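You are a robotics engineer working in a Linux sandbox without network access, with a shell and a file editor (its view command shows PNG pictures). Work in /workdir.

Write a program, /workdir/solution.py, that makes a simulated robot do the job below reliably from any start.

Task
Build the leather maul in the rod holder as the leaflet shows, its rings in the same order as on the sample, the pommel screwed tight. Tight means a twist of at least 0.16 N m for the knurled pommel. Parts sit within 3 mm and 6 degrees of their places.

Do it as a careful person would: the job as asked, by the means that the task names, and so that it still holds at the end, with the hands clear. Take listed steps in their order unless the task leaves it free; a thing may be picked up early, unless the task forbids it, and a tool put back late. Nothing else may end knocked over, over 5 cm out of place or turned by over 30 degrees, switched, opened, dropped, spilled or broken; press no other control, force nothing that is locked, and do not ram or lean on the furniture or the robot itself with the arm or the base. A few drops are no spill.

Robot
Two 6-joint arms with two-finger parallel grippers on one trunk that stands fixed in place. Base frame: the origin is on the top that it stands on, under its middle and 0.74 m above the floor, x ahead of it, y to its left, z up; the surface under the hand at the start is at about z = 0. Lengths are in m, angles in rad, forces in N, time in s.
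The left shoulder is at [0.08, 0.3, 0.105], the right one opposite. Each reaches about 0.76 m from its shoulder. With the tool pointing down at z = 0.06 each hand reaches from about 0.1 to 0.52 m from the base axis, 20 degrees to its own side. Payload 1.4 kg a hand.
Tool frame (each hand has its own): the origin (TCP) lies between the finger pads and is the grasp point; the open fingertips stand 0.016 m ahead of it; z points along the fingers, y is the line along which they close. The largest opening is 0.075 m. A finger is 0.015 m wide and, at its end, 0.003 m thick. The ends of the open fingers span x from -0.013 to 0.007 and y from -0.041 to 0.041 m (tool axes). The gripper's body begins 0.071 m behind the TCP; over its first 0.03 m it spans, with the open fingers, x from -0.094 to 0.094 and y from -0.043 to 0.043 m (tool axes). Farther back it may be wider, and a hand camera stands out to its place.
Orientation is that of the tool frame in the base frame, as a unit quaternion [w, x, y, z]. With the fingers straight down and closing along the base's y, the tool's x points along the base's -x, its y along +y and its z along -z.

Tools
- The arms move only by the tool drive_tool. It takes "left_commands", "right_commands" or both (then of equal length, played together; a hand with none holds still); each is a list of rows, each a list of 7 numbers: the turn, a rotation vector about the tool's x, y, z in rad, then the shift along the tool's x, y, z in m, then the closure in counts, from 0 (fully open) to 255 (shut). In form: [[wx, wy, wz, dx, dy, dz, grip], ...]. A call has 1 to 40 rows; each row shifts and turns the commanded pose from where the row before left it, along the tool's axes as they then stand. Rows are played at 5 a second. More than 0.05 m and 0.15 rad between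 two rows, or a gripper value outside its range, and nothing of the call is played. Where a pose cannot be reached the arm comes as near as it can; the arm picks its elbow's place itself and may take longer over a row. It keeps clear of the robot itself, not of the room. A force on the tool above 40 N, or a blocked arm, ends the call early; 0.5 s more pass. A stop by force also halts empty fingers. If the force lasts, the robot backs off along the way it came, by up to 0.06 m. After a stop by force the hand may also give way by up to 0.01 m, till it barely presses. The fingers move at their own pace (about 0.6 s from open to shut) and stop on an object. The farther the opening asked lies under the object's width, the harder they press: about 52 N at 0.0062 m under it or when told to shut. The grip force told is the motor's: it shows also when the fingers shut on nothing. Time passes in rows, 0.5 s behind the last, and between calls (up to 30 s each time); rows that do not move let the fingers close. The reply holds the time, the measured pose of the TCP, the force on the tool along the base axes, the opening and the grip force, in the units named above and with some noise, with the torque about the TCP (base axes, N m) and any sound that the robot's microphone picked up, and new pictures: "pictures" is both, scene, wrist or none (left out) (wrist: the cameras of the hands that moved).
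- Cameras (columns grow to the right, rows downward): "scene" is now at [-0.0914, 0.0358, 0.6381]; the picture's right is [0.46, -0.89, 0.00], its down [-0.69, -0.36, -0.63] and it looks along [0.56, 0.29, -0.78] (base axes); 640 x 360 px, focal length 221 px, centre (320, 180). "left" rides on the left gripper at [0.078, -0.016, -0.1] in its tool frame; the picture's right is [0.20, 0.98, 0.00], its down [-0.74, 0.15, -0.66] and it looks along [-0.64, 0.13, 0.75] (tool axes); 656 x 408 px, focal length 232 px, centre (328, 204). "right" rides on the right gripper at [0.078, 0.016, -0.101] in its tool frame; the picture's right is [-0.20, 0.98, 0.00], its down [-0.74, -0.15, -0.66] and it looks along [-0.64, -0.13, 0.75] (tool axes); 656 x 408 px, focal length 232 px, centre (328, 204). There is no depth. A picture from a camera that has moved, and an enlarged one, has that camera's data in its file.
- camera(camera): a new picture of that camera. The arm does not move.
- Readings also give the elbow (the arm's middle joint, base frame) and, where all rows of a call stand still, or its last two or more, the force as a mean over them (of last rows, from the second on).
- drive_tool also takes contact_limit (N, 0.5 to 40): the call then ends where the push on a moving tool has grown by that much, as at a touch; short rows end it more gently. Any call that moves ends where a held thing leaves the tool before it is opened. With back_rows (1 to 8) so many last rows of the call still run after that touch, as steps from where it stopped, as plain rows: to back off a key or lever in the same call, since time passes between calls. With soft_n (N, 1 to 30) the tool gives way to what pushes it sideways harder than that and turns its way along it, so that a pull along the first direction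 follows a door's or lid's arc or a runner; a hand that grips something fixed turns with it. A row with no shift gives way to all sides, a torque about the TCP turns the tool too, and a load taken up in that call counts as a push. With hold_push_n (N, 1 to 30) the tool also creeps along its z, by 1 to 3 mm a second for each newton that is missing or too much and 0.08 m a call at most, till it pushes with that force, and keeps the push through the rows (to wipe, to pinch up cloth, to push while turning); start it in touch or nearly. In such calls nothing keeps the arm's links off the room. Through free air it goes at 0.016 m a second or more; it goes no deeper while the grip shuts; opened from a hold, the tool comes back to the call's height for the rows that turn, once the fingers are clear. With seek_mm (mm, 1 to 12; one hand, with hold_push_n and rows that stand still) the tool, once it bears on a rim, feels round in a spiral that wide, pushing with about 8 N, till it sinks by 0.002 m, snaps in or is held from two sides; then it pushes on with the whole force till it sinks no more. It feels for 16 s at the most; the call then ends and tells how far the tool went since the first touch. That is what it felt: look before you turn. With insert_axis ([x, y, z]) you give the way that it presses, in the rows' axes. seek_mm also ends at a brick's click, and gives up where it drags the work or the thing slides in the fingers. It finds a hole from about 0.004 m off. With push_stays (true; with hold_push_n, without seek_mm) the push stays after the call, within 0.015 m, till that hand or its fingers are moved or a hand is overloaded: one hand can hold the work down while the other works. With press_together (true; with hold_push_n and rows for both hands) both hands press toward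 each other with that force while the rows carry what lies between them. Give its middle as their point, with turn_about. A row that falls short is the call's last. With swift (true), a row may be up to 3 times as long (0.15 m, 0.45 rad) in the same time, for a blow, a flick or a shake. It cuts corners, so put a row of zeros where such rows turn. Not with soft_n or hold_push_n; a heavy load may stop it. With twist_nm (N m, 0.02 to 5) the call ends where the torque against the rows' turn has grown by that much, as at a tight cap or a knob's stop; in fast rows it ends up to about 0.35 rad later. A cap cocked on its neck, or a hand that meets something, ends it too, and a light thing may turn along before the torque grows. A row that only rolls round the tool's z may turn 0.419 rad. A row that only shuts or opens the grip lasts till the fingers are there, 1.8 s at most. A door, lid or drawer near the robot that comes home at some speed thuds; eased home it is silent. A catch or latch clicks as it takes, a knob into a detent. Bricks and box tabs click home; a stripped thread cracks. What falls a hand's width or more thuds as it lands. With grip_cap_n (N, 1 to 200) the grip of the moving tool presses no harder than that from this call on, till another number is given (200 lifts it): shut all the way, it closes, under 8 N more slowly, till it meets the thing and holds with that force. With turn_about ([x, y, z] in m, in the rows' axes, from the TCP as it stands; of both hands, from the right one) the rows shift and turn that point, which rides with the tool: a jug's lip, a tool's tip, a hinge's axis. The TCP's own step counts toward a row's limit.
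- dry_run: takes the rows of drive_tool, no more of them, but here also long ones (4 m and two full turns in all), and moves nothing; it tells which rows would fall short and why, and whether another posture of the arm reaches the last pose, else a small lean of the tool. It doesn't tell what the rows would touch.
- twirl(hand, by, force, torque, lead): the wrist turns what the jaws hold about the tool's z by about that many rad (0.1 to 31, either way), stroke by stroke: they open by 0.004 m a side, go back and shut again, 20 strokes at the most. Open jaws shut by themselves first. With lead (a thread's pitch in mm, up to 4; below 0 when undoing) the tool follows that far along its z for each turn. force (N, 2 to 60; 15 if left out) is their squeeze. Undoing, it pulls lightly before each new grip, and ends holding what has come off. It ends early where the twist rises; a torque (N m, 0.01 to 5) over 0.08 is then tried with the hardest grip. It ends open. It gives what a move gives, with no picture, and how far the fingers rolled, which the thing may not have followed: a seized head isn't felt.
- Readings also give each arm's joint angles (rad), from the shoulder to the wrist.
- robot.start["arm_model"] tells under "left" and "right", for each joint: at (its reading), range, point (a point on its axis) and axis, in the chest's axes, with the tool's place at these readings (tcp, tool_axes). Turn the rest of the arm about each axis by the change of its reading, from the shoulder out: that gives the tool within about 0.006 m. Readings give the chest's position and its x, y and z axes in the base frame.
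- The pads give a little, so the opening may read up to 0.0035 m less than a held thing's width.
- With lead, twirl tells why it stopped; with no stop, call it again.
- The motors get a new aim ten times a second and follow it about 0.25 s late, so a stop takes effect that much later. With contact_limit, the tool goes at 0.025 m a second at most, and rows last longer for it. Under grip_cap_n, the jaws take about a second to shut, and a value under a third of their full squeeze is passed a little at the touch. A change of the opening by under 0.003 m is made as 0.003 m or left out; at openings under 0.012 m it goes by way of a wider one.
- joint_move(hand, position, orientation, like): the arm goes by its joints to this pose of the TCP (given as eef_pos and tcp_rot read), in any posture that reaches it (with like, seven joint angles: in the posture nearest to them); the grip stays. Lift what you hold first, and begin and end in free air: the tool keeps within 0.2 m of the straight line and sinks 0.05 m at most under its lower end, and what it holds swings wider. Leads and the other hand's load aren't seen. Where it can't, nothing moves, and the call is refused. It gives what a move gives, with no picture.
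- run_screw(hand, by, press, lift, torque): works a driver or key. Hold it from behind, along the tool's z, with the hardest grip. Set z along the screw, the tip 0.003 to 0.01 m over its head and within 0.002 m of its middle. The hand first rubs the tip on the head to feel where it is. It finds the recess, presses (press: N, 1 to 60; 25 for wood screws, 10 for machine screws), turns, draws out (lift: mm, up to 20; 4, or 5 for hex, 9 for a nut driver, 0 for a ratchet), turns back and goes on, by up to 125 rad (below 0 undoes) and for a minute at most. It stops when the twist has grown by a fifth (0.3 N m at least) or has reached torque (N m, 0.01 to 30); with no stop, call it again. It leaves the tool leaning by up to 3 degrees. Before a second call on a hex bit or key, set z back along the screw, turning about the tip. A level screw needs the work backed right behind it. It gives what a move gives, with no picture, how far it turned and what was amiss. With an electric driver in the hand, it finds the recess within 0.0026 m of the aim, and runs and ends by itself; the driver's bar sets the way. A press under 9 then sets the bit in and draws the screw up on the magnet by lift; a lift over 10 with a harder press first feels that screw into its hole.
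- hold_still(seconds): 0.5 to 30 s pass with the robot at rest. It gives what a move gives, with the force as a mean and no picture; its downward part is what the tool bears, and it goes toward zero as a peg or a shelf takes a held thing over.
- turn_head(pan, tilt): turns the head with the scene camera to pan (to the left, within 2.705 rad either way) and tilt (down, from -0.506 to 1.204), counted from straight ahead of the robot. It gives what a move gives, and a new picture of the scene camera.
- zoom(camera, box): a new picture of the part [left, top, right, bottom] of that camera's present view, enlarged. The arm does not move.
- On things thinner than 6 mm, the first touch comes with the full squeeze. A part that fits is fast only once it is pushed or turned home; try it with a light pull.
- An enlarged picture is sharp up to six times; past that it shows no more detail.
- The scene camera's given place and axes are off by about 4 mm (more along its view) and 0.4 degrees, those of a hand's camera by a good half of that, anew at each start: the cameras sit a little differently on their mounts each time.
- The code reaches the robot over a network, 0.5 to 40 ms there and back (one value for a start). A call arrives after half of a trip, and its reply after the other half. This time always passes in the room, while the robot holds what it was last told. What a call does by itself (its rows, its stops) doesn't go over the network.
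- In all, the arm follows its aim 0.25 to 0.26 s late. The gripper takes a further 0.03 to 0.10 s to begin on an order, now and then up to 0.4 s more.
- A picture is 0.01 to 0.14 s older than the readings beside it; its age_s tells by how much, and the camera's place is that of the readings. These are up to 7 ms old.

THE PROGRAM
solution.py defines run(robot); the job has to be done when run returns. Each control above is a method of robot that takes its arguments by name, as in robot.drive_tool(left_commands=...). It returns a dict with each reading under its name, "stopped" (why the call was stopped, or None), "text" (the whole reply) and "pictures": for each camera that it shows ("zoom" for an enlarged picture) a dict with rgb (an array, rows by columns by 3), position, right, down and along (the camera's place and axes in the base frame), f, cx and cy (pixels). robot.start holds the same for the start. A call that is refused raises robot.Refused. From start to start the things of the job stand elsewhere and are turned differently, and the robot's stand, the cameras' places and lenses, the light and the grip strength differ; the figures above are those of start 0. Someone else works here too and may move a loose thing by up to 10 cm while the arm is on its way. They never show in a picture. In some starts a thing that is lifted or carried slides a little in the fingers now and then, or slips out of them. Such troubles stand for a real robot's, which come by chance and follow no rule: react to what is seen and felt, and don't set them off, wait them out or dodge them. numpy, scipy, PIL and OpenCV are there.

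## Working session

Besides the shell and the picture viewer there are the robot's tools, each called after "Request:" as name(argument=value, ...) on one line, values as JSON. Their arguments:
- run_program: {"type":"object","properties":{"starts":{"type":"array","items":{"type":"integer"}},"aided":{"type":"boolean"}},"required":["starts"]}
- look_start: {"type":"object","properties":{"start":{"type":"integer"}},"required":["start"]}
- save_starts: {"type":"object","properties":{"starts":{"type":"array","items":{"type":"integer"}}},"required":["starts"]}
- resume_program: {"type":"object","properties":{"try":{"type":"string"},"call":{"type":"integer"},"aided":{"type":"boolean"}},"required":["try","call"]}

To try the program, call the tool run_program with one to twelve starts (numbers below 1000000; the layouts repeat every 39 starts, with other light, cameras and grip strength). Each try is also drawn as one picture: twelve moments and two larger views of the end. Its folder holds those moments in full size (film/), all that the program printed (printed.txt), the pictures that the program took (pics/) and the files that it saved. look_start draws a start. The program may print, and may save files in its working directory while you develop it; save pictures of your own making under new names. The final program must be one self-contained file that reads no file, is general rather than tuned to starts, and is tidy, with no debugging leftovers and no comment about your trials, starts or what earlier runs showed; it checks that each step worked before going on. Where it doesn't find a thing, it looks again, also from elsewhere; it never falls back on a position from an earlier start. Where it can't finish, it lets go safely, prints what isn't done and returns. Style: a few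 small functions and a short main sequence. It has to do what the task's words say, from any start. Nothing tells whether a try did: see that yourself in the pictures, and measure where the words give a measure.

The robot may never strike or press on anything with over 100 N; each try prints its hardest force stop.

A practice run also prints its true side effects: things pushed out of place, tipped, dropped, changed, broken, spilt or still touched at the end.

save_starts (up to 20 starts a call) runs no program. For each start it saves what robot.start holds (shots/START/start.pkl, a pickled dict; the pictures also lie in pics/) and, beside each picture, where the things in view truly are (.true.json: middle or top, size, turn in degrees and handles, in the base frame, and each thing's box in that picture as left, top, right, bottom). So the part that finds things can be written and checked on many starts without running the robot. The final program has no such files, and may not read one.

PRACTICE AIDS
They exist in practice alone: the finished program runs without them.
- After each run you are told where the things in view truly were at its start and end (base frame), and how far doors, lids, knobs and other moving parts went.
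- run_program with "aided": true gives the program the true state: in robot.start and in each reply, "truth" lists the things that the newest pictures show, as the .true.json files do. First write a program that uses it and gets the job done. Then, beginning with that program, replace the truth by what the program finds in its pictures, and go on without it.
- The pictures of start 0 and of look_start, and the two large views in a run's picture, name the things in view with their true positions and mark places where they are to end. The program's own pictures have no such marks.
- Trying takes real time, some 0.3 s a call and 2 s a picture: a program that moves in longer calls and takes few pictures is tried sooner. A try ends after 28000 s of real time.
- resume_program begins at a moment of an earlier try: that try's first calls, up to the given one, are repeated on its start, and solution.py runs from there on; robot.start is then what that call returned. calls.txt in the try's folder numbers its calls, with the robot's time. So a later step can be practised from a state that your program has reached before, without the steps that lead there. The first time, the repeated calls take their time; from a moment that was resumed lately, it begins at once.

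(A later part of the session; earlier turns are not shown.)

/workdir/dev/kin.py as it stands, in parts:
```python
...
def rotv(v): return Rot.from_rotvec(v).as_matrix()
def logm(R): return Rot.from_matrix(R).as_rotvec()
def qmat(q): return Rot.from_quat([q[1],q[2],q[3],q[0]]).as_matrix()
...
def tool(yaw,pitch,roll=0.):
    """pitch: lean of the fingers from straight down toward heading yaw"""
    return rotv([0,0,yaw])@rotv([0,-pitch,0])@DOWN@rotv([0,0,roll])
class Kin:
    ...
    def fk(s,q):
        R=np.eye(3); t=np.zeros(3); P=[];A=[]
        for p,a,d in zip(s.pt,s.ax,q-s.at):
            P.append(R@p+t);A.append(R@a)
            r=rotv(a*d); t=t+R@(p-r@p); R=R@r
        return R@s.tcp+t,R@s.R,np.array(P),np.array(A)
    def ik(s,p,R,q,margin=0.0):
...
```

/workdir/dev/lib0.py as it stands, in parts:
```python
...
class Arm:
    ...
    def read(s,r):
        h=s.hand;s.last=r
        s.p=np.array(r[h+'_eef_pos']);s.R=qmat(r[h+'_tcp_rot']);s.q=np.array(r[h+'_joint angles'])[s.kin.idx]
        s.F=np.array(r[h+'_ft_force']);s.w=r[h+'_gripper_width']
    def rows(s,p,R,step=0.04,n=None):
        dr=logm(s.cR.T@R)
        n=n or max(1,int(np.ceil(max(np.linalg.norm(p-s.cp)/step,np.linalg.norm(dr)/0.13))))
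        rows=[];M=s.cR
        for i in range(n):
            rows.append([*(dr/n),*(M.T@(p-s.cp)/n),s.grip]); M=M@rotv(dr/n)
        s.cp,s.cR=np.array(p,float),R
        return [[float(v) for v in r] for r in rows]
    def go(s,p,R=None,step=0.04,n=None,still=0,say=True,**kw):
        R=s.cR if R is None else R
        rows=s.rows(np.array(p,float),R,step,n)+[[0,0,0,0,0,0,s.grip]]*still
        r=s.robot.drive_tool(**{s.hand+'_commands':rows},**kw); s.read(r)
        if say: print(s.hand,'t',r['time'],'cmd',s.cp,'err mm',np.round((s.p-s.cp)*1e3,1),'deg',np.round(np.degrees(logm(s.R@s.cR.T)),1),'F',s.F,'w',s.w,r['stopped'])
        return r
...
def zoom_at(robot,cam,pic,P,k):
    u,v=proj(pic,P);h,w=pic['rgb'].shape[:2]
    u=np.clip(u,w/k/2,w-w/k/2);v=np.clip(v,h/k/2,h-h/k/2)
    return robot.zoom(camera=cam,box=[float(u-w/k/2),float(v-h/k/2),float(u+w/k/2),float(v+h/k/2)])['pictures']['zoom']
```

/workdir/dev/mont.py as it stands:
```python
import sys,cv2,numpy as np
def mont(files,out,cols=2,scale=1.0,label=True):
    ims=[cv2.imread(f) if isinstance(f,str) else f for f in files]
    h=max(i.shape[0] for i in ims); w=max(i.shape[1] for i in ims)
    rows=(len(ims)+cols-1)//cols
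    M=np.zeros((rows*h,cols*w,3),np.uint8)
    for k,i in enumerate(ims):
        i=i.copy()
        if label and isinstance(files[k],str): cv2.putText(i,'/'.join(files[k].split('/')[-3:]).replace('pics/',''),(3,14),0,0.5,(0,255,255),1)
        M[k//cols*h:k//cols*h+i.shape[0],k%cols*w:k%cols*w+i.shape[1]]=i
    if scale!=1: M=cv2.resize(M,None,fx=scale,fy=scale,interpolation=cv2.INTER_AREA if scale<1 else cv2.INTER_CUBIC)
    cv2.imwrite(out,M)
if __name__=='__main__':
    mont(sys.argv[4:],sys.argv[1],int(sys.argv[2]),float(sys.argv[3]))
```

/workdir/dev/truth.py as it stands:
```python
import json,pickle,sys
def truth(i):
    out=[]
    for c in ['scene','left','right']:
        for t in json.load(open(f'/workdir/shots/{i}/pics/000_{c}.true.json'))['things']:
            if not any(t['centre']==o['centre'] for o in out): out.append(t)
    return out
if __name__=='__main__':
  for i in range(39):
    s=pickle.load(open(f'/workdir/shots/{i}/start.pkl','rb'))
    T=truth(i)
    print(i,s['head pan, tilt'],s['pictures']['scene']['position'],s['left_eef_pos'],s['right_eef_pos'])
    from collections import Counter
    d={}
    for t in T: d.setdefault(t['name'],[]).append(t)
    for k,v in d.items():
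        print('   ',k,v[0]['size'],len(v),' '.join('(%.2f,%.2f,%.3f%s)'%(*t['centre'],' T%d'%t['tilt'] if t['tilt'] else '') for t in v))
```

View /tmp/m.png

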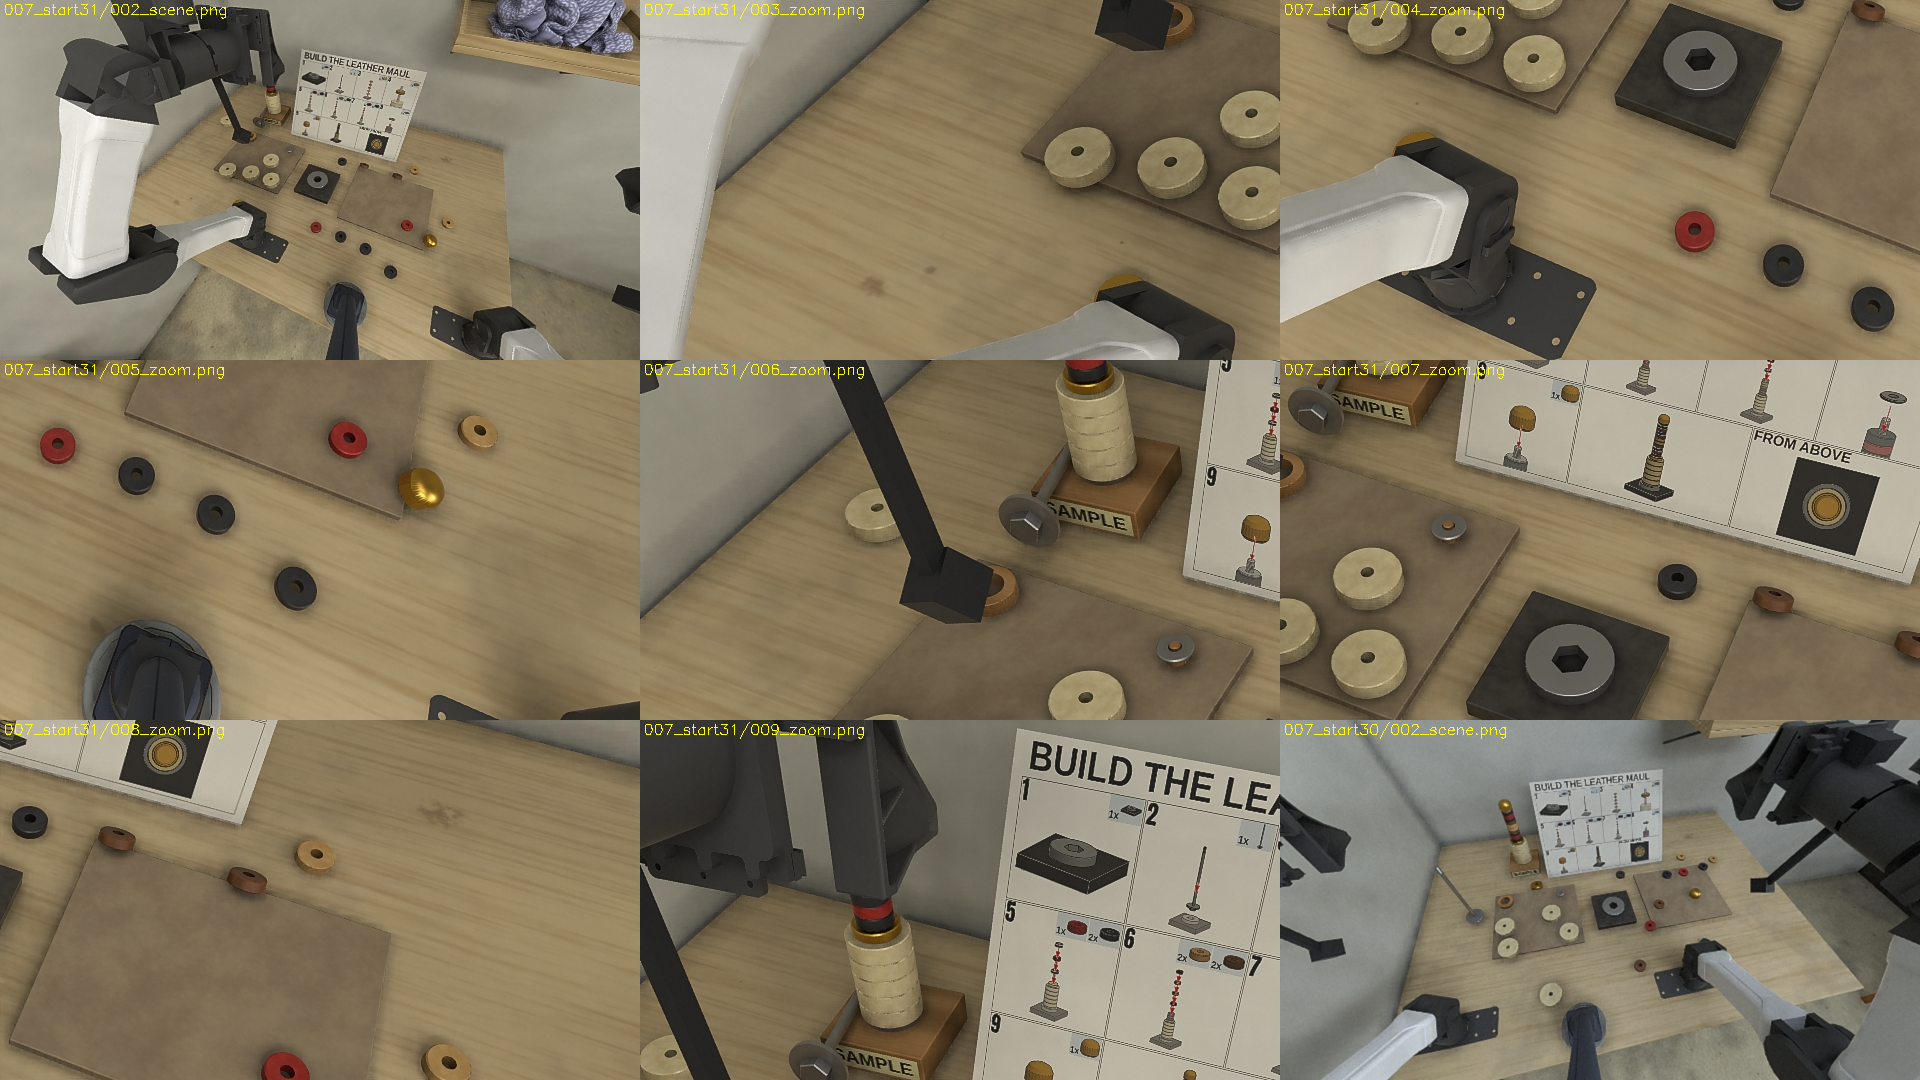

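```bash
cd /workdir; cat > dev/pnp0.py <<'E'
import sys;sys.path.insert(0,'dev')
from kin import *
import pickle,json
from scipy.optimize import least_squares
np.set_printoptions(precision=1,suppress=True,linewidth=160)
a=np.linspace(0,2*np.pi,48)
def pts(t):
    r=t['size'][0]/2;h=t['size'][2]/2
    return np.array(t['centre'])+np.vstack([np.c_[r*np.cos(a),r*np.sin(a),0*a+z] for z in(-h,h)])
def fit(pic,T,piv):
    H,W=pic['rgb'].shape[:2]
    T=[t for t in T if 'box' in t and t['name'] not in('maul rod','rod holder') and t['tilt']==0 and t['box'][0]>0 and t['box'][1]>0 and t['box'][2]<W and t['box'][3]<H]
    if len(T)<4: return
    M=np.array([pic['right'],pic['down'],pic['along']]).T
    def res(x):
        R=rotv(x[:3]);c=piv+R@(pic['position']-piv)+x[3:];o=[]
        for t in T:
            d=(pts(t)-c)@(R@M);uv=d[:,:2]/d[:,2:]*pic['f']+[pic['cx'],pic['cy']]
            o+=list(np.r_[uv.min(0),uv.max(0)]-np.array(t['box']))
        return o
    s=least_squares(res,np.zeros(6),loss='soft_l1',x_scale=[1,1,1,.2,.2,.2])
    return len(T),np.degrees(s.x[:3]),s.x[3:]*1e3,round(float(np.median(np.abs(s.fun))),2)
if __name__=='__main__':
  for i in range(0,39):
    s=pickle.load(open(f'shots/{i}/start.pkl','rb'))
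    for c in ('left','right'):
        r=fit(s['pictures'][c],json.load(open(f'shots/{i}/pics/000_{c}.true.json'))['things'],np.array(s[c+'_eef_pos']))
        if r: print(i,c,*r)
E
python3 dev/pnp0.py; python3 -c "
import pickle
T=pickle.load(open('runs/007_start31/truth.pkl','rb'));print(T[2][:3])"
```

```text
1 right 4 [ 1.5 -2.4 -0.9] [ 0.4 -2.3 -0.3] 0.33
2 left 4 [-0.1  1.7  0.9] [ 2.1 -2.3 -0.6] 0.34
3 right 7 [ 2.  -1.2  0.8] [-3.7  1.9  3.9] 0.41
4 right 4 [ 2.9 -0.8  3.5] [-0.1  3.3 -0.4] 0.21
8 right 5 [-0.  -0.8 -2.6] [-0.1  0.6  2.7] 0.45
9 right 5 [ 0.6 -2.5 -0.8] [0.  2.6 3.4] 0.38
10 left 4 [0.1 1.9 2.8] [ 1.3 -2.3 -0.8] 0.4
12 right 4 [-2.7 -2.  -1.6] [0.1 0.6 3.9] 0.37
13 right 4 [ 2.2 -0.3 -1. ] [0.9 2.1 0.2] 0.33
14 left 4 [0.6 6.4 2.4] [-0.3  3.8  2.4] 0.3
16 left 4 [-0.7  3.2 -0.7] [-2.4 -1.3  1.3] 0.42
17 left 4 [ 1.3 -3.4  1.2] [-4.8 -1.  -1.6] 0.31
19 right 6 [-1.7  3.7  5.1] [-3.4 -1.7  0.1] 0.23
22 right 4 [-0.4  1.3  2.5] [2.1 2.1 1.6] 0.26
23 right 4 [-0.6 -0.6  0.9] [-4.1  1.1  5. ] 0.52
24 right 5 [2.1 3.2 4.2] [-1.1 -0.9  3.5] 0.37
25 left 5 [-0.7  0.4  1.6] [-0.5  0.3  0.5] 0.39
28 right 4 [ 1.1  4.1 -0.6] [2.6 5.  1.8] 0.33
29 right 5 [-1.   1.6  2.7] [2.1 0.3 0.8] 0.44
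30 right 5 [-0.2 -3.4  2. ] [ 0.1  0.4 -1.3] 0.32
33 right 5 [ 0.4 -2.5  1.8] [-0.6  0.8  1.5] 0.24
37 right 4 [ 1.8 -0.1  0.6] [-0.1  0.5 -1.1] 0.35
38 right 5 [-0.4 -0.9  2.7] [-0.8 -0.9  1.2] 0.15
[{'name': 'rod holder', 'centre': [0.31, 0.207, 0.016], 'size': [0.12, 0.12, 0.032], 'yaw': -90.0, 'tilt': 0, 'foot_top_z': [0.0, 0.032]}, {'name': 'maul rod', 'centre': [0.573, 0.555, 0.035], 'size': [0.052, 0.052, 0.228], 'yaw': -79.0, 'tilt': 90, 'foot_top_z': [-0.002, 0.072]}, {'name': 'rawhide disc', 'centre': [0.232, 0.512, 0.017], 'size': [0.056, 0.056, 0.016], 'yaw': -99.0, 'tilt': 0, 'foot_top_z': [0.009, 0.025]}]
```

```bash
cd /workdir; cat >> dev/lib0.py <<'E'
import pickle
class Log:
    def __init__(s,robot): s.r=robot;s.start=robot.start;s.Refused=robot.Refused;s.log=[('start',{},s.strip(robot.start))]
    def strip(s,r):
        o=dict(r);o['pictures']={c:{k:v for k,v in p.items() if k!='rgb'} for c,p in r.get('pictures',{}).items()};return o
    def __getattr__(s,n):
        def f(**kw):
            r=getattr(s.r,n)(**kw);s.log.append((n,kw,s.strip(r)));return r
        return f
    def save(s): pickle.dump(s.log,open('log.pkl','wb'))
def notes(r): return [l for l in r["text"].split("\n") if not l.startswith(("left_","right_","chest","head","time","left joints","right joints"))]
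def jrows(a,q1,q0=None):
    if q0 is None: q0=a.kin.ik(a.cp,a.cR,a.q)[0]
    n=2
    while True:
        P=[a.kin.fk(q0+(q1-q0)*i/n)[:2] for i in range(n+1)]
        if all(np.linalg.norm(p[0]-o[0])<0.045 and np.linalg.norm(logm(p[1].T@o[1]))<0.14 for p,o in zip(P,P[1:])): break
        n+=1
    return sum([a.rows(p,R,n=1) for p,R in P[1:]],[])
def play(a,rows,**kw):
    for i in range(0,len(rows),40):
        r=a.robot.drive_tool(**{a.hand+'_commands':rows[i:i+40]},**kw);a.read(r)
        if r['stopped'] or notes(r): print('   !',r['stopped'],notes(r))
    return r
def jgo(a,p,R,**kw):
    q,e=a.kin.ik(np.array(p,float),R,np.array([a.q[0],0.2,1.5,0.8,1.57,0]),0.02)
    if e>1e-3: print('IK fail',p,e)
    return play(a,jrows(a,q),**kw)
d2r=np.radians
def radial(a,p,pitch,dy=0): return tool(np.arctan2(p[1]-a.kin.pt[0][1],p[0]-0.06)+d2r(dy),d2r(pitch))
def rise(a):
    x,y=a.p[:2]
    w=[([x,y,0.15],5,1),([x,y,0.215],21,3),([x,y,0.30],42,4)]
    return play(a,sum([a.rows(np.array(p),tool(0,d2r(t)),n=n) for p,t,n in w],[]))
PARK=np.array([0,-0.9,1.3,1.0,1.57,0])
E
cat > dev/e3.py <<'E'
def run(robot):
    robot=Log(robot)
    L,R=Arm(robot,'left'),Arm(robot,'right')
    rise(L);rise(R)
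    play(L,jrows(L,PARK))
    for p,pitch,dy in [([.3,-.2,.12],10,0),([.3,-.15,.12],35,0),([.25,-.1,.08],35,0),([.3,-.05,.15],10,40),([.3,-.2,.15],20,-40),([.4,-.1,.1],35,0),([.4,-.05,.08],35,0),([.25,0.,.12],20,0),([.2,-.1,.1],20,0),([.3,-.1,.27],35,0),([.3,-.2,.12],10,0)]:
        jgo(R,p,radial(R,p,pitch,dy)); r=robot.camera(camera='right')
        print(p,pitch,dy,(R.p-R.cp)*1e3,(R.kin.fk(R.q)[0]-R.p)*1e3,np.degrees(R.q-R.kin.ik(R.cp,R.cR,R.q)[0]),R.F,sum('box' in t for t in r['truth']))
    p=[.3,-.05,.27];jgo(R,p,radial(R,p,35))
    p0=R.p.copy()
    for ax in range(3):
        for sg in [1]*6+[-1]*12+[1]*6:
            R.go(R.cp+np.eye(3)[ax]*0.001*sg,say=False)
            print(ax,np.round((R.cp-p)*1e3,1),np.round((R.p-p0)*1e3,1),np.round(np.degrees(R.q-R.kin.ik(R.cp,R.cR,R.q)[0]),2),R.F)
    p=[.33,-.0,.33];jgo(R,p,tool(d2r(90),d2r(90)))
    pic=robot.turn_head(pan=-0.1,tilt=0.6)['pictures']['scene']; zoom_at(robot,'scene',pic,R.p-R.R[:,2]*.08,1.7)
    p=[.20,0.03,.42];jgo(L,p,tool(d2r(-35),d2r(55)));robot.camera(camera='left')
    robot.save()
E
cat dev/kin.py dev/lib0.py dev/e3.py > solution.py
```

```text
(no output)
```

Request:
run_program(starts=[3], aided=true)

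```text
start 3: the program ran to its end; ended at 84 s after 103 calls; force stops 0; side effects: none; picture: runs/008_start3/film.png
truly, at the start (base frame, m): rod holder middle [0.31, 0.107, 0.016], turned -90.0 degrees; maul rod middle [0.563, 0.344, 0.018], turned 70.0 degrees; rawhide disc middle [0.273, 0.397, 0.017], turned -166.0 degrees; rawhide disc middle [0.432, 0.566, 0.008], turned -136.0 degrees; rawhide disc middle [0.418, -0.005, 0.017], turned -20.0 degrees; rawhide disc middle [0.321, 0.564, 0.008], turned 133.0 degrees; rawhide disc middle [0.329, 0.297, 0.017], turned -90.0 degrees; brass collar middle [0.547, 0.564, 0.005], turned -162.0 degrees; leather ring middle [0.306, -0.169, 0.014], turned -102.0 degrees; leather ring middle [0.249, -0.312, 0.005], turned -57.0 degrees; leather ring middle [0.414, -0.184, 0.014], turned 20.0 degrees; leather ring middle [0.506, -0.223, 0.005], turned -120.0 degrees; leather ring middle [0.122, 0.109, 0.005], turned 93.0 degrees; leather ring middle [0.317, -0.097, 0.014], turned 108.0 degrees; leather ring middle [0.294, 0.006, 0.012], turned 6.0 degrees; leather ring middle [0.256, -0.247, 0.014], turned -43.0 degrees
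truly, at the end (base frame, m): rod holder middle [0.31, 0.107, 0.016], turned -90.0 degrees; maul rod middle [0.563, 0.344, 0.018], turned 70.0 degrees; rawhide disc middle [0.273, 0.397, 0.017], turned -166.0 degrees; rawhide disc middle [0.432, 0.566, 0.008], turned -136.0 degrees; rawhide disc middle [0.418, -0.005, 0.017], turned -20.0 degrees; rawhide disc middle [0.329, 0.297, 0.017], turned -90.0 degrees; brass collar middle [0.547, 0.564, 0.005], turned -162.0 degrees; leather ring middle [0.306, -0.169, 0.014], turned -102.0 degrees; leather ring middle [0.249, -0.312, 0.005], turned -57.0 degrees; leather ring middle [0.414, -0.184, 0.014], turned 20.0 degrees; leather ring middle [0.506, -0.223, 0.005], turned -120.0 degrees; leather ring middle [0.317, -0.097, 0.014], turned 108.0 degrees; leather ring middle [0.294, 0.006, 0.012], turned 6.0 degrees; leather ring middle [0.256, -0.247, 0.014], turned -43.0 degrees; leather ring middle [0.376, -0.088, 0.014], turned -79.0 degrees; steel washer middle [0.404, 0.262, 0.021], turned -90.0 degrees
 -4. ] [ 0.41  0.86 -0.59 -0.37  0.04  0.34] [1.8 3.1 2.5]
1 [-0. -3. -0.] [ 4.5  2.2 -4. ] [ 0.39  0.7  -0.43 -0.37 -0.04  0.34] [1.9 2.8 2.6]
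1 [-0. -2. -0.] [ 4.5  2.2 -4. ] [ 0.25  0.54 -0.27 -0.38 -0.11  0.23] [2.  1.3 0.8]
1 [-0. -1. -0.] [ 4.4  2.5 -4.1] [ 0.17  0.5  -0.11 -0.38 -0.19  0.12] [ 0.4 -0.1  0.1]
1 [-0. -0. -0.] [ 3.7  2.9 -3.9] [ 0.15  0.35  0.05 -0.38 -0.27  0.  ] [ 0.3 -0.3 -0.8]
2 [-0. -0.  1.] [ 3.7  2.9 -3.9] [ 0.15  0.23  0.43 -0.64 -0.27  0.  ] [ 0.   0.1 -0.6]
2 [-0. -0.  2.] [ 3.9  2.7 -3.9] [ 0.03  0.11  0.8  -0.9  -0.27  0.  ] [-2.5 -2.9 -5.1]
2 [-0. -0.  3.] [ 3.6  2.8 -3.9] [ 0.15 -0.01  1.18 -1.04 -0.27  0.  ] [-2.4 -2.2 -6.1]
2 [-0. -0.  4.] [3.6 2.8 0.5] [ 0.15 -0.15  0.57 -0.92 -0.27  0.  ] [-3.1 -3.1 -5.9]
2 [-0. -0.  5.] [3.6 1.6 0.6] [-0.02 -0.28  0.85 -0.9  -0.27  0.  ] [-4.8 -3.6 -7.2]
2 [-0. -0.  6.] [3.4 1.6 0.9] [ 0.03 -0.4   1.18 -1.04 -0.27  0.  ] [-3.6 -2.7 -6.6]
2 [-0. -0.  5.] [3.4 1.7 1. ] [ 0.03 -0.28  0.79 -0.78 -0.27  0.  ] [-2.7 -2.3 -3.4]
2 [-0. -0.  4.] [3.4 1.8 1. ] [ 0.03 -0.16  0.4  -0.52 -0.27  0.  ] [-1.8 -2.2 -3.7]
2 [-0. -0.  3.] [3.3 1.8 1. ] [ 0.03 -0.03  0.02 -0.37 -0.27  0.  ] [-1.6 -0.7 -2.3]
2 [-0. -0.  2.] [3.3 1.9 1. ] [ 0.03  0.09 -0.37 -0.11 -0.27  0.  ] [0.4 0.  1.7]
2 [-0. -0.  1.] [3.2 1.9 0.9] [ 0.03  0.22 -0.7   0.15 -0.27  0.  ] [1.1 2.2 3.3]
2 [-0. -0. -0.] [3.2 1.9 0.9] [ 0.03  0.34 -1.09  0.41 -0.27  0.  ] [1.7 1.2 3.5]
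2 [-0. -0. -1.] [ 2.9  1.7 -0.6] [ 0.03  0.46 -1.13  0.68 -0.21  0.  ] [1.1 2.4 4. ]
2 [-0. -0. -2.] [ 2.9  1.1 -1.6] [ 0.03  0.58 -1.45  0.94 -0.27  0.  ] [1.6 2.8 5. ]
2 [-0. -0. -3.] [ 2.1  0.9 -3.8] [ 0.03  0.7  -1.43  1.19 -0.21  0.  ] [2.8 2.1 5.3]
2 [-0. -0. -4.] [ 1.8  0.2 -7.3] [ 0.03  0.7  -1.05  1.28 -0.21  0.  ] [3.7 3.3 6.5]
2 [-0. -0. -5.] [ 2.3  0.4 -8.5] [ 0.03  0.82 -1.14  1.25 -0.21  0.  ] [3.2 3.5 5. ]
2 [-0. -0. -6.] [ 2.4  0.5 -9. ] [-0.02  0.93 -1.34  1.39 -0.27  0.  ] [2.7 2.5 6. ]
2 [-0. -0. -5.] [ 2.3  0.6 -9. ] [ 0.03  0.82 -0.96  1.25 -0.21  0.  ] [1.5 0.9 2.7]
2 [-0. -0. -4.] [ 2.3  0.6 -9. ] [ 0.03  0.7  -0.59  0.99 -0.21  0.  ] [1.4 1.4 2.6]
2 [-0. -0. -3.] [ 2.3  0.5 -9. ] [ 0.03  0.59 -0.22  0.73 -0.27  0.  ] [1.3 2.3 1.6]
2 [-0. -0. -2.] [ 2.   0.8 -8.9] [ 0.03  0.47  0.1   0.48 -0.21  0.  ] [ 1.4  0.6 -1.2]
2 [-0. -0. -1.] [ 2.2  0.6 -8.9] [ 0.03  0.36  0.47  0.22 -0.27  0.  ] [-0.8 -0.4 -2.8]
2 [-0. -0. -0.] [ 2.4  0.5 -8.8] [-0.02  0.24  0.84 -0.04 -0.27  0.  ] [-0.7 -1.5 -3.4]
IK fail [0.2, 0.03, 0.42] 0.10607555733306505
```

```bash
cd /workdir; head -62 runs/008_start3/printed.txt; ls runs/008_start3/pics | tail -8
```

```text
[0.3, -0.2, 0.12] 10 0 [-2.7809 -3.1606  4.8212] [-0.3678  0.4593 -0.1851] [-0.2914 -0.6462 -0.4371  1.309   0.1849  0.6899] [ 0.2 -0.4  2. ] 0
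[0.3, -0.15, 0.12] 35 0 [-5.4997 -5.5997 -0.7997] [0.0992 0.0794 0.0792] [-0.5736  0.4313 -1.0444  3.0321 -0.2146  0.4045] [2.5 1.2 3.1] 0
[0.25, -0.1, 0.08] 35 0 [-5.0988 -3.9993  0.7009] [0.2519 0.3389 0.4698] [-0.1461  0.2001 -1.1695  2.9302 -0.5012  0.2897] [2.1 2.7 2.2] 0
[0.3, -0.05, 0.15] 10 40 [7.8167 1.8226 1.2822] [-0.6512  0.1487 -0.0722] [-0.423  -0.9137  0.9849 -2.7325  0.9021  2.1038] [-4.1 -4.4 -3.5] 0
[0.3, -0.2, 0.15] 20 -40 [-2.8985  3.1029  0.1031] [0.0547 0.5955 0.3755] [ 0.5185  0.69   -0.8088  0.9481 -1.0196 -1.325 ] [4.2 2.6 3.7] 0
[0.4, -0.1, 0.1] 35 0 [-1.699  -6.5996  7.6011] [ 0.158   0.3736 -0.1227] [-0.4174 -0.9118 -0.8935  2.2193  1.1036  1.8948] [ 0.5 -0.4  2.7] 0
[0.4, -0.05, 0.08] 35 0 [ -9.2979 -10.9985  -3.5982] [ 0.5005 -0.0521 -0.016 ] [-0.3229 -0.9847  1.1292  2.1605  0.5881  0.4052] [-5.8 -4.  -2.2] 0
[0.25, 0.0, 0.12] 20 0 [ 4.6067  5.1173 -8.293 ] [ 0.1003  0.4361 -0.246 ] [-0.0527  1.3001  0.4715 -2.1465  0.1865 -0.1679] [-1.  -1.2 -3.4] 0
[0.2, -0.1, 0.1] 20 0 [-2.5924 -2.4976 -0.7971] [0.3191 0.0853 0.2047] [ 0.3073  0.9206 -0.7997  1.6223  0.1288 -0.5714] [0.9 2.7 2.3] 0
[0.3, -0.1, 0.27] 35 0 [2.5238 1.215  2.6446] [ 0.1145  0.1245 -0.2449] [-0.0728 -1.4066  1.6751 -2.543   0.0141 -0.2826] [-3.4 -2.  -4.8] 0
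[0.3, -0.2, 0.12] 10 0 [-3.8807 -2.1048  4.0123] [-0.0546 -0.1037 -0.4068] [ 0.3982 -0.7674 -0.0839  1.0789  0.8167  0.122 ] [-0.5  0.5  2.7] 0
0 [ 1. -0. -0.] [ 0.5 -0.4 -3. ] [ 0.29 -1.3   1.7  -0.96 -0.19 -0.05] [-3.8 -3.8 -6.6]
0 [ 2. -0. -0.] [ 1.6 -0.1 -4.6] [ 0.32 -1.17  1.85 -0.96 -0.11  0.07] [-3.6 -3.5 -6.6]
0 [ 3. -0. -0.] [ 2.8  1.  -3.9] [ 0.41 -0.9   1.46 -0.83 -0.14  0.19] [-3.6 -3.5 -7.5]
0 [ 4. -0. -0.] [ 3.4  1.6 -4.8] [ 0.55 -0.99  1.61 -0.83 -0.06  0.3 ] [-5.2 -3.4 -6.7]
0 [ 5. -0. -0.] [ 4.4  2.4 -4.4] [ 0.69 -0.75  1.38 -0.84  0.02  0.42] [-4.5 -3.1 -6.6]
0 [ 6. -0. -0.] [ 5.4  2.3 -3.8] [ 0.72 -0.9   1.36 -0.85  0.11  0.53] [-5.4 -3.1 -7.9]
0 [ 5. -0. -0.] [ 6.2  2.4 -3.5] [ 0.46 -0.64  0.99 -0.85  0.03  0.41] [-4.1 -3.1 -5.3]
0 [ 4. -0. -0.] [ 6.2  2.4 -3.4] [ 0.32 -0.49  0.84 -0.85 -0.06  0.3 ] [-3.  -3.  -4.4]
0 [ 3. -0. -0.] [ 5.5  1.8 -3.7] [ 0.18 -0.34  0.68 -0.67 -0.14  0.18] [-4.2 -4.2 -7.1]
0 [ 2. -0. -0.] [ 5.2  1.9 -3.6] [ 0.15 -0.19  0.53 -0.67 -0.22  0.07] [-2.9 -3.3 -5.6]
0 [ 1. -0. -0.] [ 4.6  1.6 -3.8] [ 0.01 -0.03  0.37 -0.44 -0.3  -0.05] [-2.1 -2.4 -5.4]
0 [-0. -0. -0.] [ 4.3  1.9 -3.7] [-0.02  0.12  0.22 -0.44 -0.27 -0.17] [-1.3 -1.2 -5.4]
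0 [-1. -0. -0.] [ 3.7  2.2 -3.6] [-0.11  0.27  0.06 -0.43 -0.35 -0.28] [-1.  -2.2 -4.3]
0 [-2. -0. -0.] [ 3.7  2.2 -3.5] [-0.25  0.42 -0.2  -0.43 -0.44 -0.4 ] [-0.4 -2.7 -3.8]
0 [-3. -0. -0.] [ 3.5  2.3 -3.4] [-0.39  0.57 -0.35 -0.43 -0.52 -0.52] [-0.4 -1.4 -3.2]
0 [-4. -0. -0.] [ 3.4  2.2 -3.3] [-0.54  0.6  -0.39 -0.43 -0.6  -0.63] [ 1.3 -2.  -0.6]
0 [-5. -0. -0.] [ 2.3  3.1 -3.3] [-0.46  0.75 -0.54 -0.42 -0.68 -0.7 ] [ 2.2 -0.4  0.2]
0 [-6. -0. -0.] [ 1.9  3.7 -3.2] [-0.43  0.9  -0.69 -0.42 -0.77 -0.7 ] [3.6 2.4 1.9]
0 [-5. -0. -0.] [ 1.8  3.7 -3.2] [-0.29  0.75 -0.54 -0.43 -0.69 -0.59] [2.5 1.3 2.1]
0 [-4. -0. -0.] [ 1.8  3.8 -3.2] [-0.14  0.6  -0.39 -0.37 -0.6  -0.47] [0.9 0.2 0.2]
0 [-3. -0. -0.] [ 1.8  3.8 -3.2] [ 0.    0.45 -0.24 -0.37 -0.52 -0.35] [ 1.4 -0.1 -0.7]
0 [-2. -0. -0.] [ 1.9  3.7 -3.2] [ 0.15  0.3  -0.09 -0.38 -0.44 -0.23] [-0.1 -0.6 -2.2]
0 [-1. -0. -0.] [ 2.1  3.6 -3.2] [ 0.29  0.15 -0.05 -0.38 -0.35 -0.12] [ 0.4  0.2 -0.6]
0 [-0. -0. -0.] [ 2.3  3.3 -3.4] [ 0.38  0.12  0.11 -0.38 -0.27  0.  ] [-0.1 -1.  -2.7]
1 [-0.  1. -0.] [ 2.4  3.3 -3.4] [ 0.24 -0.04  0.27 -0.38 -0.35 -0.11] [-0.5 -0.7 -1.8]
1 [-0.  2. -0.] [ 2.1  3.5 -3.3] [ 0.1  -0.2   0.43 -0.38 -0.43 -0.22] [-0.8 -1.2 -2.4]
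1 [-0.  3. -0.] [ 2.1  3.8 -3.4] [ 0.02 -0.36  0.59 -0.39 -0.45 -0.33] [-2.7 -4.7 -5.9]
1 [-0.  4. -0.] [ 2.1  3.8 -3.4] [-0.11 -0.51  0.75 -0.39 -0.53 -0.44] [-3.2 -4.5 -5.4]
1 [-0.  5. -0.] [ 1.9  4.1 -3.3] [-0.13 -0.67  0.85 -0.39 -0.61 -0.44] [-2.3 -3.7 -5.8]
1 [-0.  6. -0.] [ 2.1  4.7 -4.3] [-0.27 -0.6   1.02 -0.4  -0.68 -0.55] [-4.1 -4.9 -6.4]
1 [-0.  5. -0.] [ 2.2  4.6 -4.2] [-0.25 -0.44  0.85 -0.39 -0.6  -0.55] [-2.7 -3.4 -5.5]
1 [-0.  4. -0.] [ 2.8  4.2 -4.1] [-0.11 -0.29  0.69 -0.39 -0.53 -0.44] [-3.1 -3.2 -4.3]
1 [-0.  3. -0.] [ 2.8  4.2 -4. ] [-0.03 -0.13  0.53 -0.39 -0.45 -0.33] [-2.4 -3.3 -4.3]
1 [-0.  2. -0.] [ 2.7  4.3 -3.9] [ 0.16  0.03  0.37 -0.39 -0.37 -0.22] [-1.4 -1.6 -3.2]
1 [-0.  1. -0.] [ 3.   4.  -3.9] [ 0.24  0.19  0.21 -0.38 -0.29 -0.11] [-1.4 -0.6 -3.3]
1 [-0. -0. -0.] [ 3.4  3.7 -3.9] [ 0.26  0.35  0.05 -0.38 -0.27  0.  ] [-0.1 -0.2 -0.7]
1 [-0. -1. -0.] [ 3.6  3.5 -3.9] [ 0.4   0.5  -0.11 -0.38 -0.19  0.11] [ 0.6  0.4 -1.4]
1 [-0. -2. -0.] [ 3.9  3.3 -3.9] [ 0.42  0.66 -0.27 -0.37 -0.12  0.23] [-0.7  1.5 -1.9]
1 [-0. -3. -0.] [ 3.9  3.1 -3.8] [ 0.44  0.82 -0.43 -0.37 -0.04  0.34] [0.6 1.6 0.9]
1 [-0. -4. -0.] [ 3.9  3.  -3.8] [ 0.58  0.97 -0.59 -0.37  0.04  0.45] [1.1 2.9 1.5]
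1 [-0. -5. -0.] [ 4.6  2.3 -4. ] [ 0.66  1.13 -0.75 -0.37  0.12  0.45] [1.3 3.4 3.3]
1 [-0. -6. -0.] [ 4.8  2.1 -4. ] [ 0.69  1.17 -0.91 -0.37  0.2   0.56] [2.  4.2 4.6]
1 [-0. -5. -0.] [ 4.8  2.1 -4. ] [ 0.55  1.13 -0.75 -0.37  0.12  0.45] [1.3 4.  2.9]
1 [-0. -4. -0.] [ 4.8  2.  -4. ] [ 0.41  0.86 -0.59 -0.37  0.04  0.34] [1.8 3.1 2.5]
1 [-0. -3. -0.] [ 4.5  2.2 -4. ] [ 0.39  0.7  -0.43 -0.37 -0.04  0.34] [1.9 2.8 2.6]
1 [-0. -2. -0.] [ 4.5  2.2 -4. ] [ 0.25  0.54 -0.27 -0.38 -0.11  0.23] [2.  1.3 0.8]
1 [-0. -1. -0.] [ 4.4  2.5 -4.1] [ 0.17  0.5  -0.11 -0.38 -0.19  0.12] [ 0.4 -0.1  0.1]
1 [-0. -0. -0.] [ 3.7  2.9 -3.9] [ 0.15  0.35  0.05 -0.38 -0.27  0.  ] [ 0.3 -0.3 -0.8]
2 [-0. -0.  1.] [ 3.7  2.9 -3.9] [ 0.15  0.23  0.43 -0.64 -0.27  0.  ] [ 0.   0.1 -0.6]
2 [-0. -0.  2.] [ 3.9  2.7 -3.9] [ 0.03  0.11  0.8  -0.9  -0.27  0.  ] [-2.5 -2.9 -5.1]
2 [-0. -0.  3.] [ 3.6  2.8 -3.9] [ 0.15 -0.01  1.18 -1.04 -0.27  0.  ] [-2.4 -2.2 -6.1]
029_right.json
029_right.png
114_scene.json
114_scene.png
115_zoom.json
115_zoom.png
117_left.json
117_left.png
```

```bash
cd /workdir; rm -f /tmp/m.png; python3 dev/mont.py /tmp/m.png 2 1.2 runs/008_start3/pics/{115_zoom,117_left,011_right,027_right}.png; ls runs/008_start3/pics | head -40 | tr '\n' ' '
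```

```text
000_left.json 000_left.png 000_right.json 000_right.png 000_scene.json 000_scene.png 006_right.json 006_right.png 008_right.json 008_right.png 010_right.json 010_right.png 013_right.json 013_right.png 015_right.json 015_right.png 018_right.json 018_right.png 020_right.json 020_right.png 022_right.json 022_right.png 024_right.json 024_right.png 026_right.json 026_right.png 029_right.json 029_right.png 114_scene.json 114_scene.png 115_zoom.json 115_zoom.png 117_left.json 117_left.png [ WARN:0@0.036] global loadsave.cpp:275 findDecoder imread_('runs/008_start3/pics/011_right.png'): can't open/read file: check file path/integrity
[ WARN:0@0.036] global loadsave.cpp:275 findDecoder imread_('runs/008_start3/pics/027_right.png'): can't open/read file: check file path/integrity
Traceback (most recent call last):
  File "/workdir/dev/mont.py", line 14, in <module>
    mont(sys.argv[4:],sys.argv[1],int(sys.argv[2]),float(sys.argv[3]))
    ~~~~^^^^^^^^^^^^^^^^^^^^^^^^^^^^^^^^^^^^^^^^^^^^^^^^^^^^^^^^^^^^^^
  File "/workdir/dev/mont.py", line 4, in mont
    h=max(i.shape[0] for i in ims); w=max(i.shape[1] for i in ims)
  File "/workdir/dev/mont.py", line 4, in <genexpr>
    h=max(i.shape[0] for i in ims); w=max(i.shape[1] for i in ims)
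          ^^^^^^^
AttributeError: 'NoneType' object has no attribute 'shape'
```

View /tmp/m.png

```text
The path /tmp/m.png does not exist. Please provide a valid path.
```

```bash
cd /workdir; python3 dev/mont.py /tmp/m.png 2 1.2 runs/008_start3/pics/{115_zoom,117_left,010_right,026_right}.png
```

```text
(no output)
```

View /tmp/m.png

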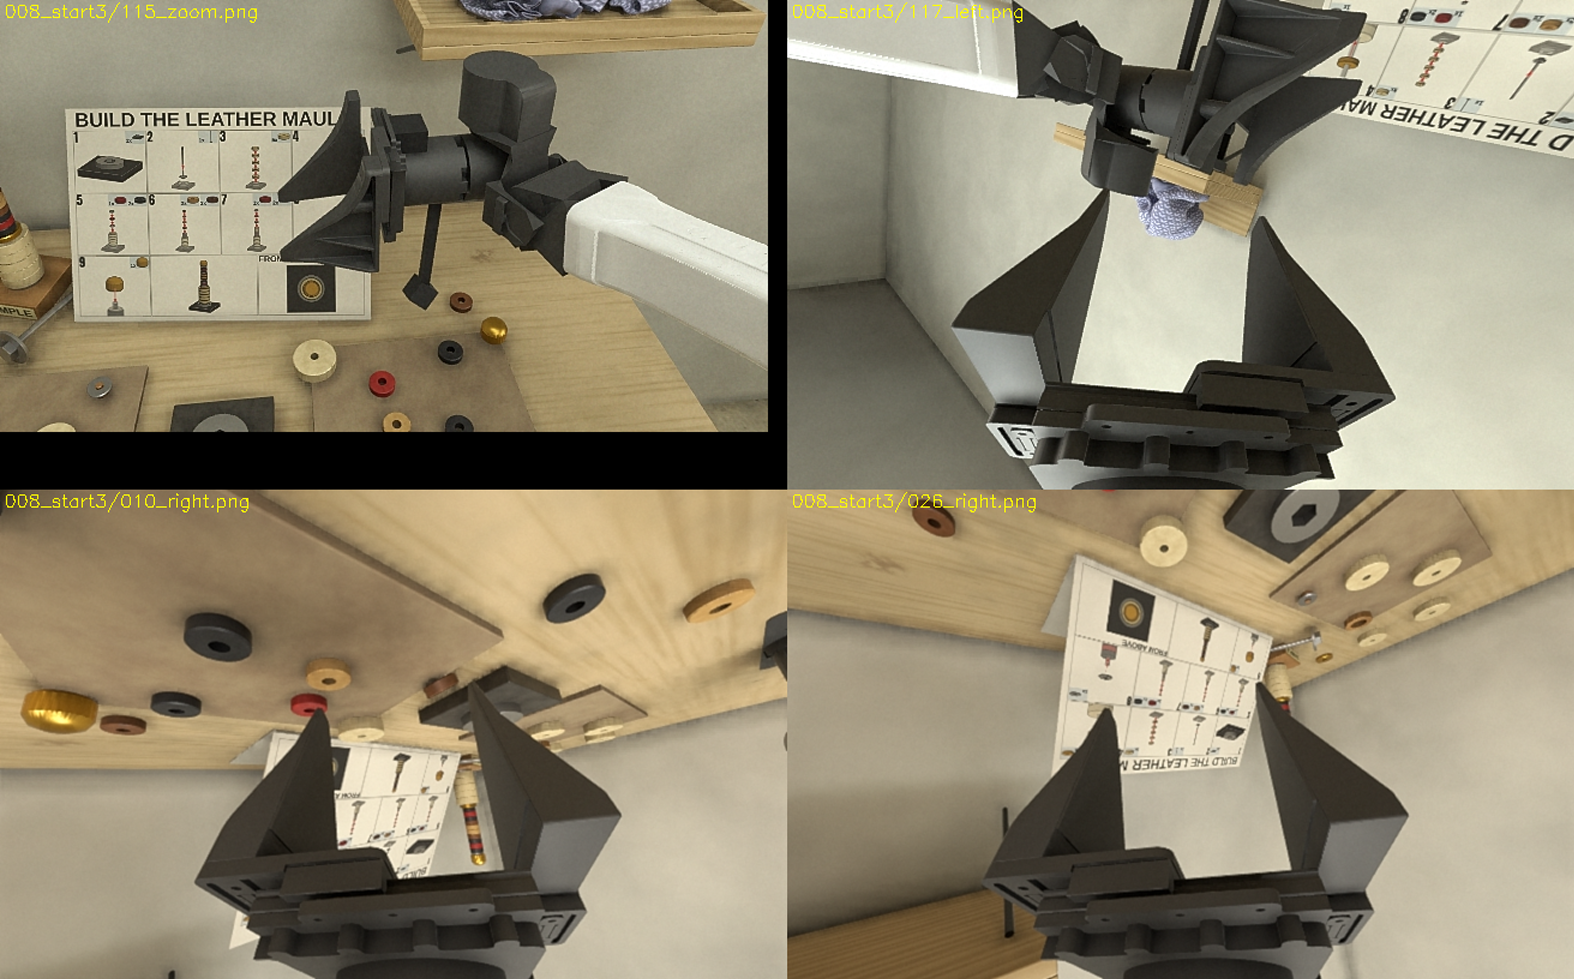

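```bash
cd /workdir; cat > dev/util.py <<'E'
import sys;sys.path.insert(0,'/workdir/dev')
import json,glob,pickle,cv2,numpy as np,os
from kin import *
from truth import truth
from mont import mont
np.set_printoptions(precision=2,suppress=True,linewidth=170)
def loadpic(f):
    p={k:(np.array(v) if isinstance(v,list) else v) for k,v in json.load(open(f[:-4]+'.json')).items()}
    p['rgb']=cv2.imread(f)[:,:,::-1].copy();p['file']=f;return p
def proj(pic,P):
    d=np.asarray(P)-pic['position']; z=d@pic['along']
    return np.stack([pic['cx']+pic['f']*(d@pic['right'])/z,pic['cy']+pic['f']*(d@pic['down'])/z],-1)
def ray(pic,uv):
    uv=np.asarray(uv,float)
    return pic['along']+((uv[...,:1]-pic['cx'])*pic['right']+(uv[...,1:]-pic['cy'])*pic['down'])/pic['f']
def onplane(pic,uv,z):
    d=ray(pic,uv);return pic['position']+d*(z-pic['position'][2])/d[...,2:]
E
cat > dev/pnp1.py <<'E'
from util import *
from scipy.ndimage import map_coordinates
from scipy.optimize import least_squares
def moved(pic,x,piv):
    R=rotv(x[:3]);o=dict(pic)
    for k in('right','down','along'): o[k]=R@pic[k]
    o['position']=piv+R@(pic['position']-piv)+x[3:];return o
def model(T,cam):
    a=np.linspace(0,2*np.pi,28,endpoint=False);u=np.c_[np.cos(a),np.sin(a),0*a];t=np.c_[-np.sin(a),np.cos(a),0*a]
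    P=[];D=[]
    for th in T:
        c=np.array(th['centre']);r=th['size'][0]/2;h=th['size'][2]/2
        if th['name']=='rod holder': r=0.034
        elif th['tilt'] or th['name'] in('maul rod','steel washer'): continue
        f=u@(cam-c)>0
        P+=[c+r*u[~f]+[0,0,h],c+r*u[f]-[0,0,h]] if th['name']!='rod holder' else [c+r*u+[0,0,h]]
        D+=[t[~f],t[f]] if th['name']!='rod holder' else [t]
    return np.vstack(P),np.vstack(D)
def solve(pic,T,piv,draw=None):
    P,D=model(T,pic['position']);H,W=pic['rgb'].shape[:2]
    lab=cv2.GaussianBlur(cv2.cvtColor(pic['rgb'],cv2.COLOR_RGB2LAB).astype('f4')*np.array([1,2,2],'f4'),(0,0),1.0)
    k=(P-pic['position'])@pic['along']>0.05;P,D=P[k],D[k]
    gx=cv2.Sobel(lab,-1,1,0);gy=cv2.Sobel(lab,-1,0,1)
    best=(-1,None)
    uv=proj(pic,P);t=proj(pic,P+1e-4*D)-uv;n=t[:,::-1]*[1,-1]/np.linalg.norm(t,axis=1)[:,None]
    k=(uv[:,0]>10)&(uv[:,0]<W-10)&(uv[:,1]>5)&(uv[:,1]<H-10);P,D,n=P[k],D[k],n[k]
    def score(x):
        uv=np.clip(np.round(proj(moved(pic,x,piv),P)).astype(int),0,[W-1,H-1])
        g=gx[uv[:,1],uv[:,0]]*n[:,:1]+gy[uv[:,1],uv[:,0]]*n[:,1:]
        return np.minimum(np.linalg.norm(g,axis=1),120).mean()
    rng=np.random.default_rng(0);mu=np.zeros(6);S=np.diag([.05]*3+[.004]*3)**2
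    for it in range(9):
        X=rng.multivariate_normal(mu,S,2500 if it<2 else 600);s=np.array([score(x) for x in X]);E=X[np.argsort(-s)[:25]];mu=E.mean(0);S=np.cov(E.T)*1.3
    x=E[0]
    for w in(4,3,2,2):
        uv=proj(moved(pic,x,piv),P);s=np.arange(-w,w+.1,.25)
        Q=uv[:,None]+s[None,:,None]*n[:,None]
        v=np.stack([map_coordinates(lab[...,c],[Q[...,1]-.5,Q[...,0]-.5],order=1) for c in range(3)],-1)
        g=np.linalg.norm(v[:,4:]-v[:,:-4],axis=2);j=g.argmax(1);ok=(g.max(1)>5)&(j>0)&(j<g.shape[1]-1);e=uv+s[2:-2][j][:,None]*n
        r=least_squares(lambda x:((proj(moved(pic,x,piv),P)-e)*n).sum(1)[ok],x,loss='cauchy',f_scale=.5,x_scale=[1,1,1,.2,.2,.2]);x=r.x
    if draw is not None:
        im=pic['rgb'][:,:,::-1].copy()
        for u in proj(moved(pic,x,piv),P): cv2.circle(im,tuple(int(v) for v in u),0,(0,255,0),-1)
        draw.append(im)
    return x,ok.sum(),np.median(np.abs(r.fun))
if __name__=='__main__':
    run=sys.argv[1];hand=sys.argv[2];log=pickle.load(open(run+'/log.pkl','rb'));T=[]
    for n,kw,r in log:
        for t in r.get('truth',[]):
            if not any(np.allclose(t['centre'],o['centre'],atol=.004) for o in T): T.append(t)
    cams=[r for n,kw,r in log if hand in r['pictures']];D=[];out=[]
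    for f,r in zip(sorted(glob.glob(run+f'/pics/*_{hand}.png')),cams):
        pic=loadpic(f);piv=np.array(r[hand+'_eef_pos']);R=qmat(r[hand+'_tcp_rot'])
        x,n,e=solve(pic,T,piv,D);out.append((x,r))
        print(f[-14:],piv,np.array(r[hand+'_joint angles']),'rot',np.degrees(x[:3]),'tool',np.degrees(R.T@x[:3]),'t',x[3:]*1e3,n,round(e,2))
    mont(D,'/tmp/m.png',4,.7);pickle.dump(out,open(run+'/pnp_'+hand+'.pkl','wb'))
E
cd dev; python3 pnp1.py ../runs/008_start3 right
```

```text
/000_right.png [ 0.31 -0.29  0.12] [0.01 0.08 0.   1.75 1.32 1.56 0.02] rot [ 1.89 -1.3   0.69] tool [-1.88 -1.29 -0.73] t [-4.18  2.03  4.24] 184 0.44Traceback (most recent call last):
  File "/workdir/dev/pnp1.py", line 53, in <module>
    pic=loadpic(f);piv=np.array(r[hand+'_eef_pos']);R=qmat(r[hand+'_tcp_rot'])
                                ~^^^^^^^^^^^^^^^^^
KeyError: 'right_eef_pos'
```

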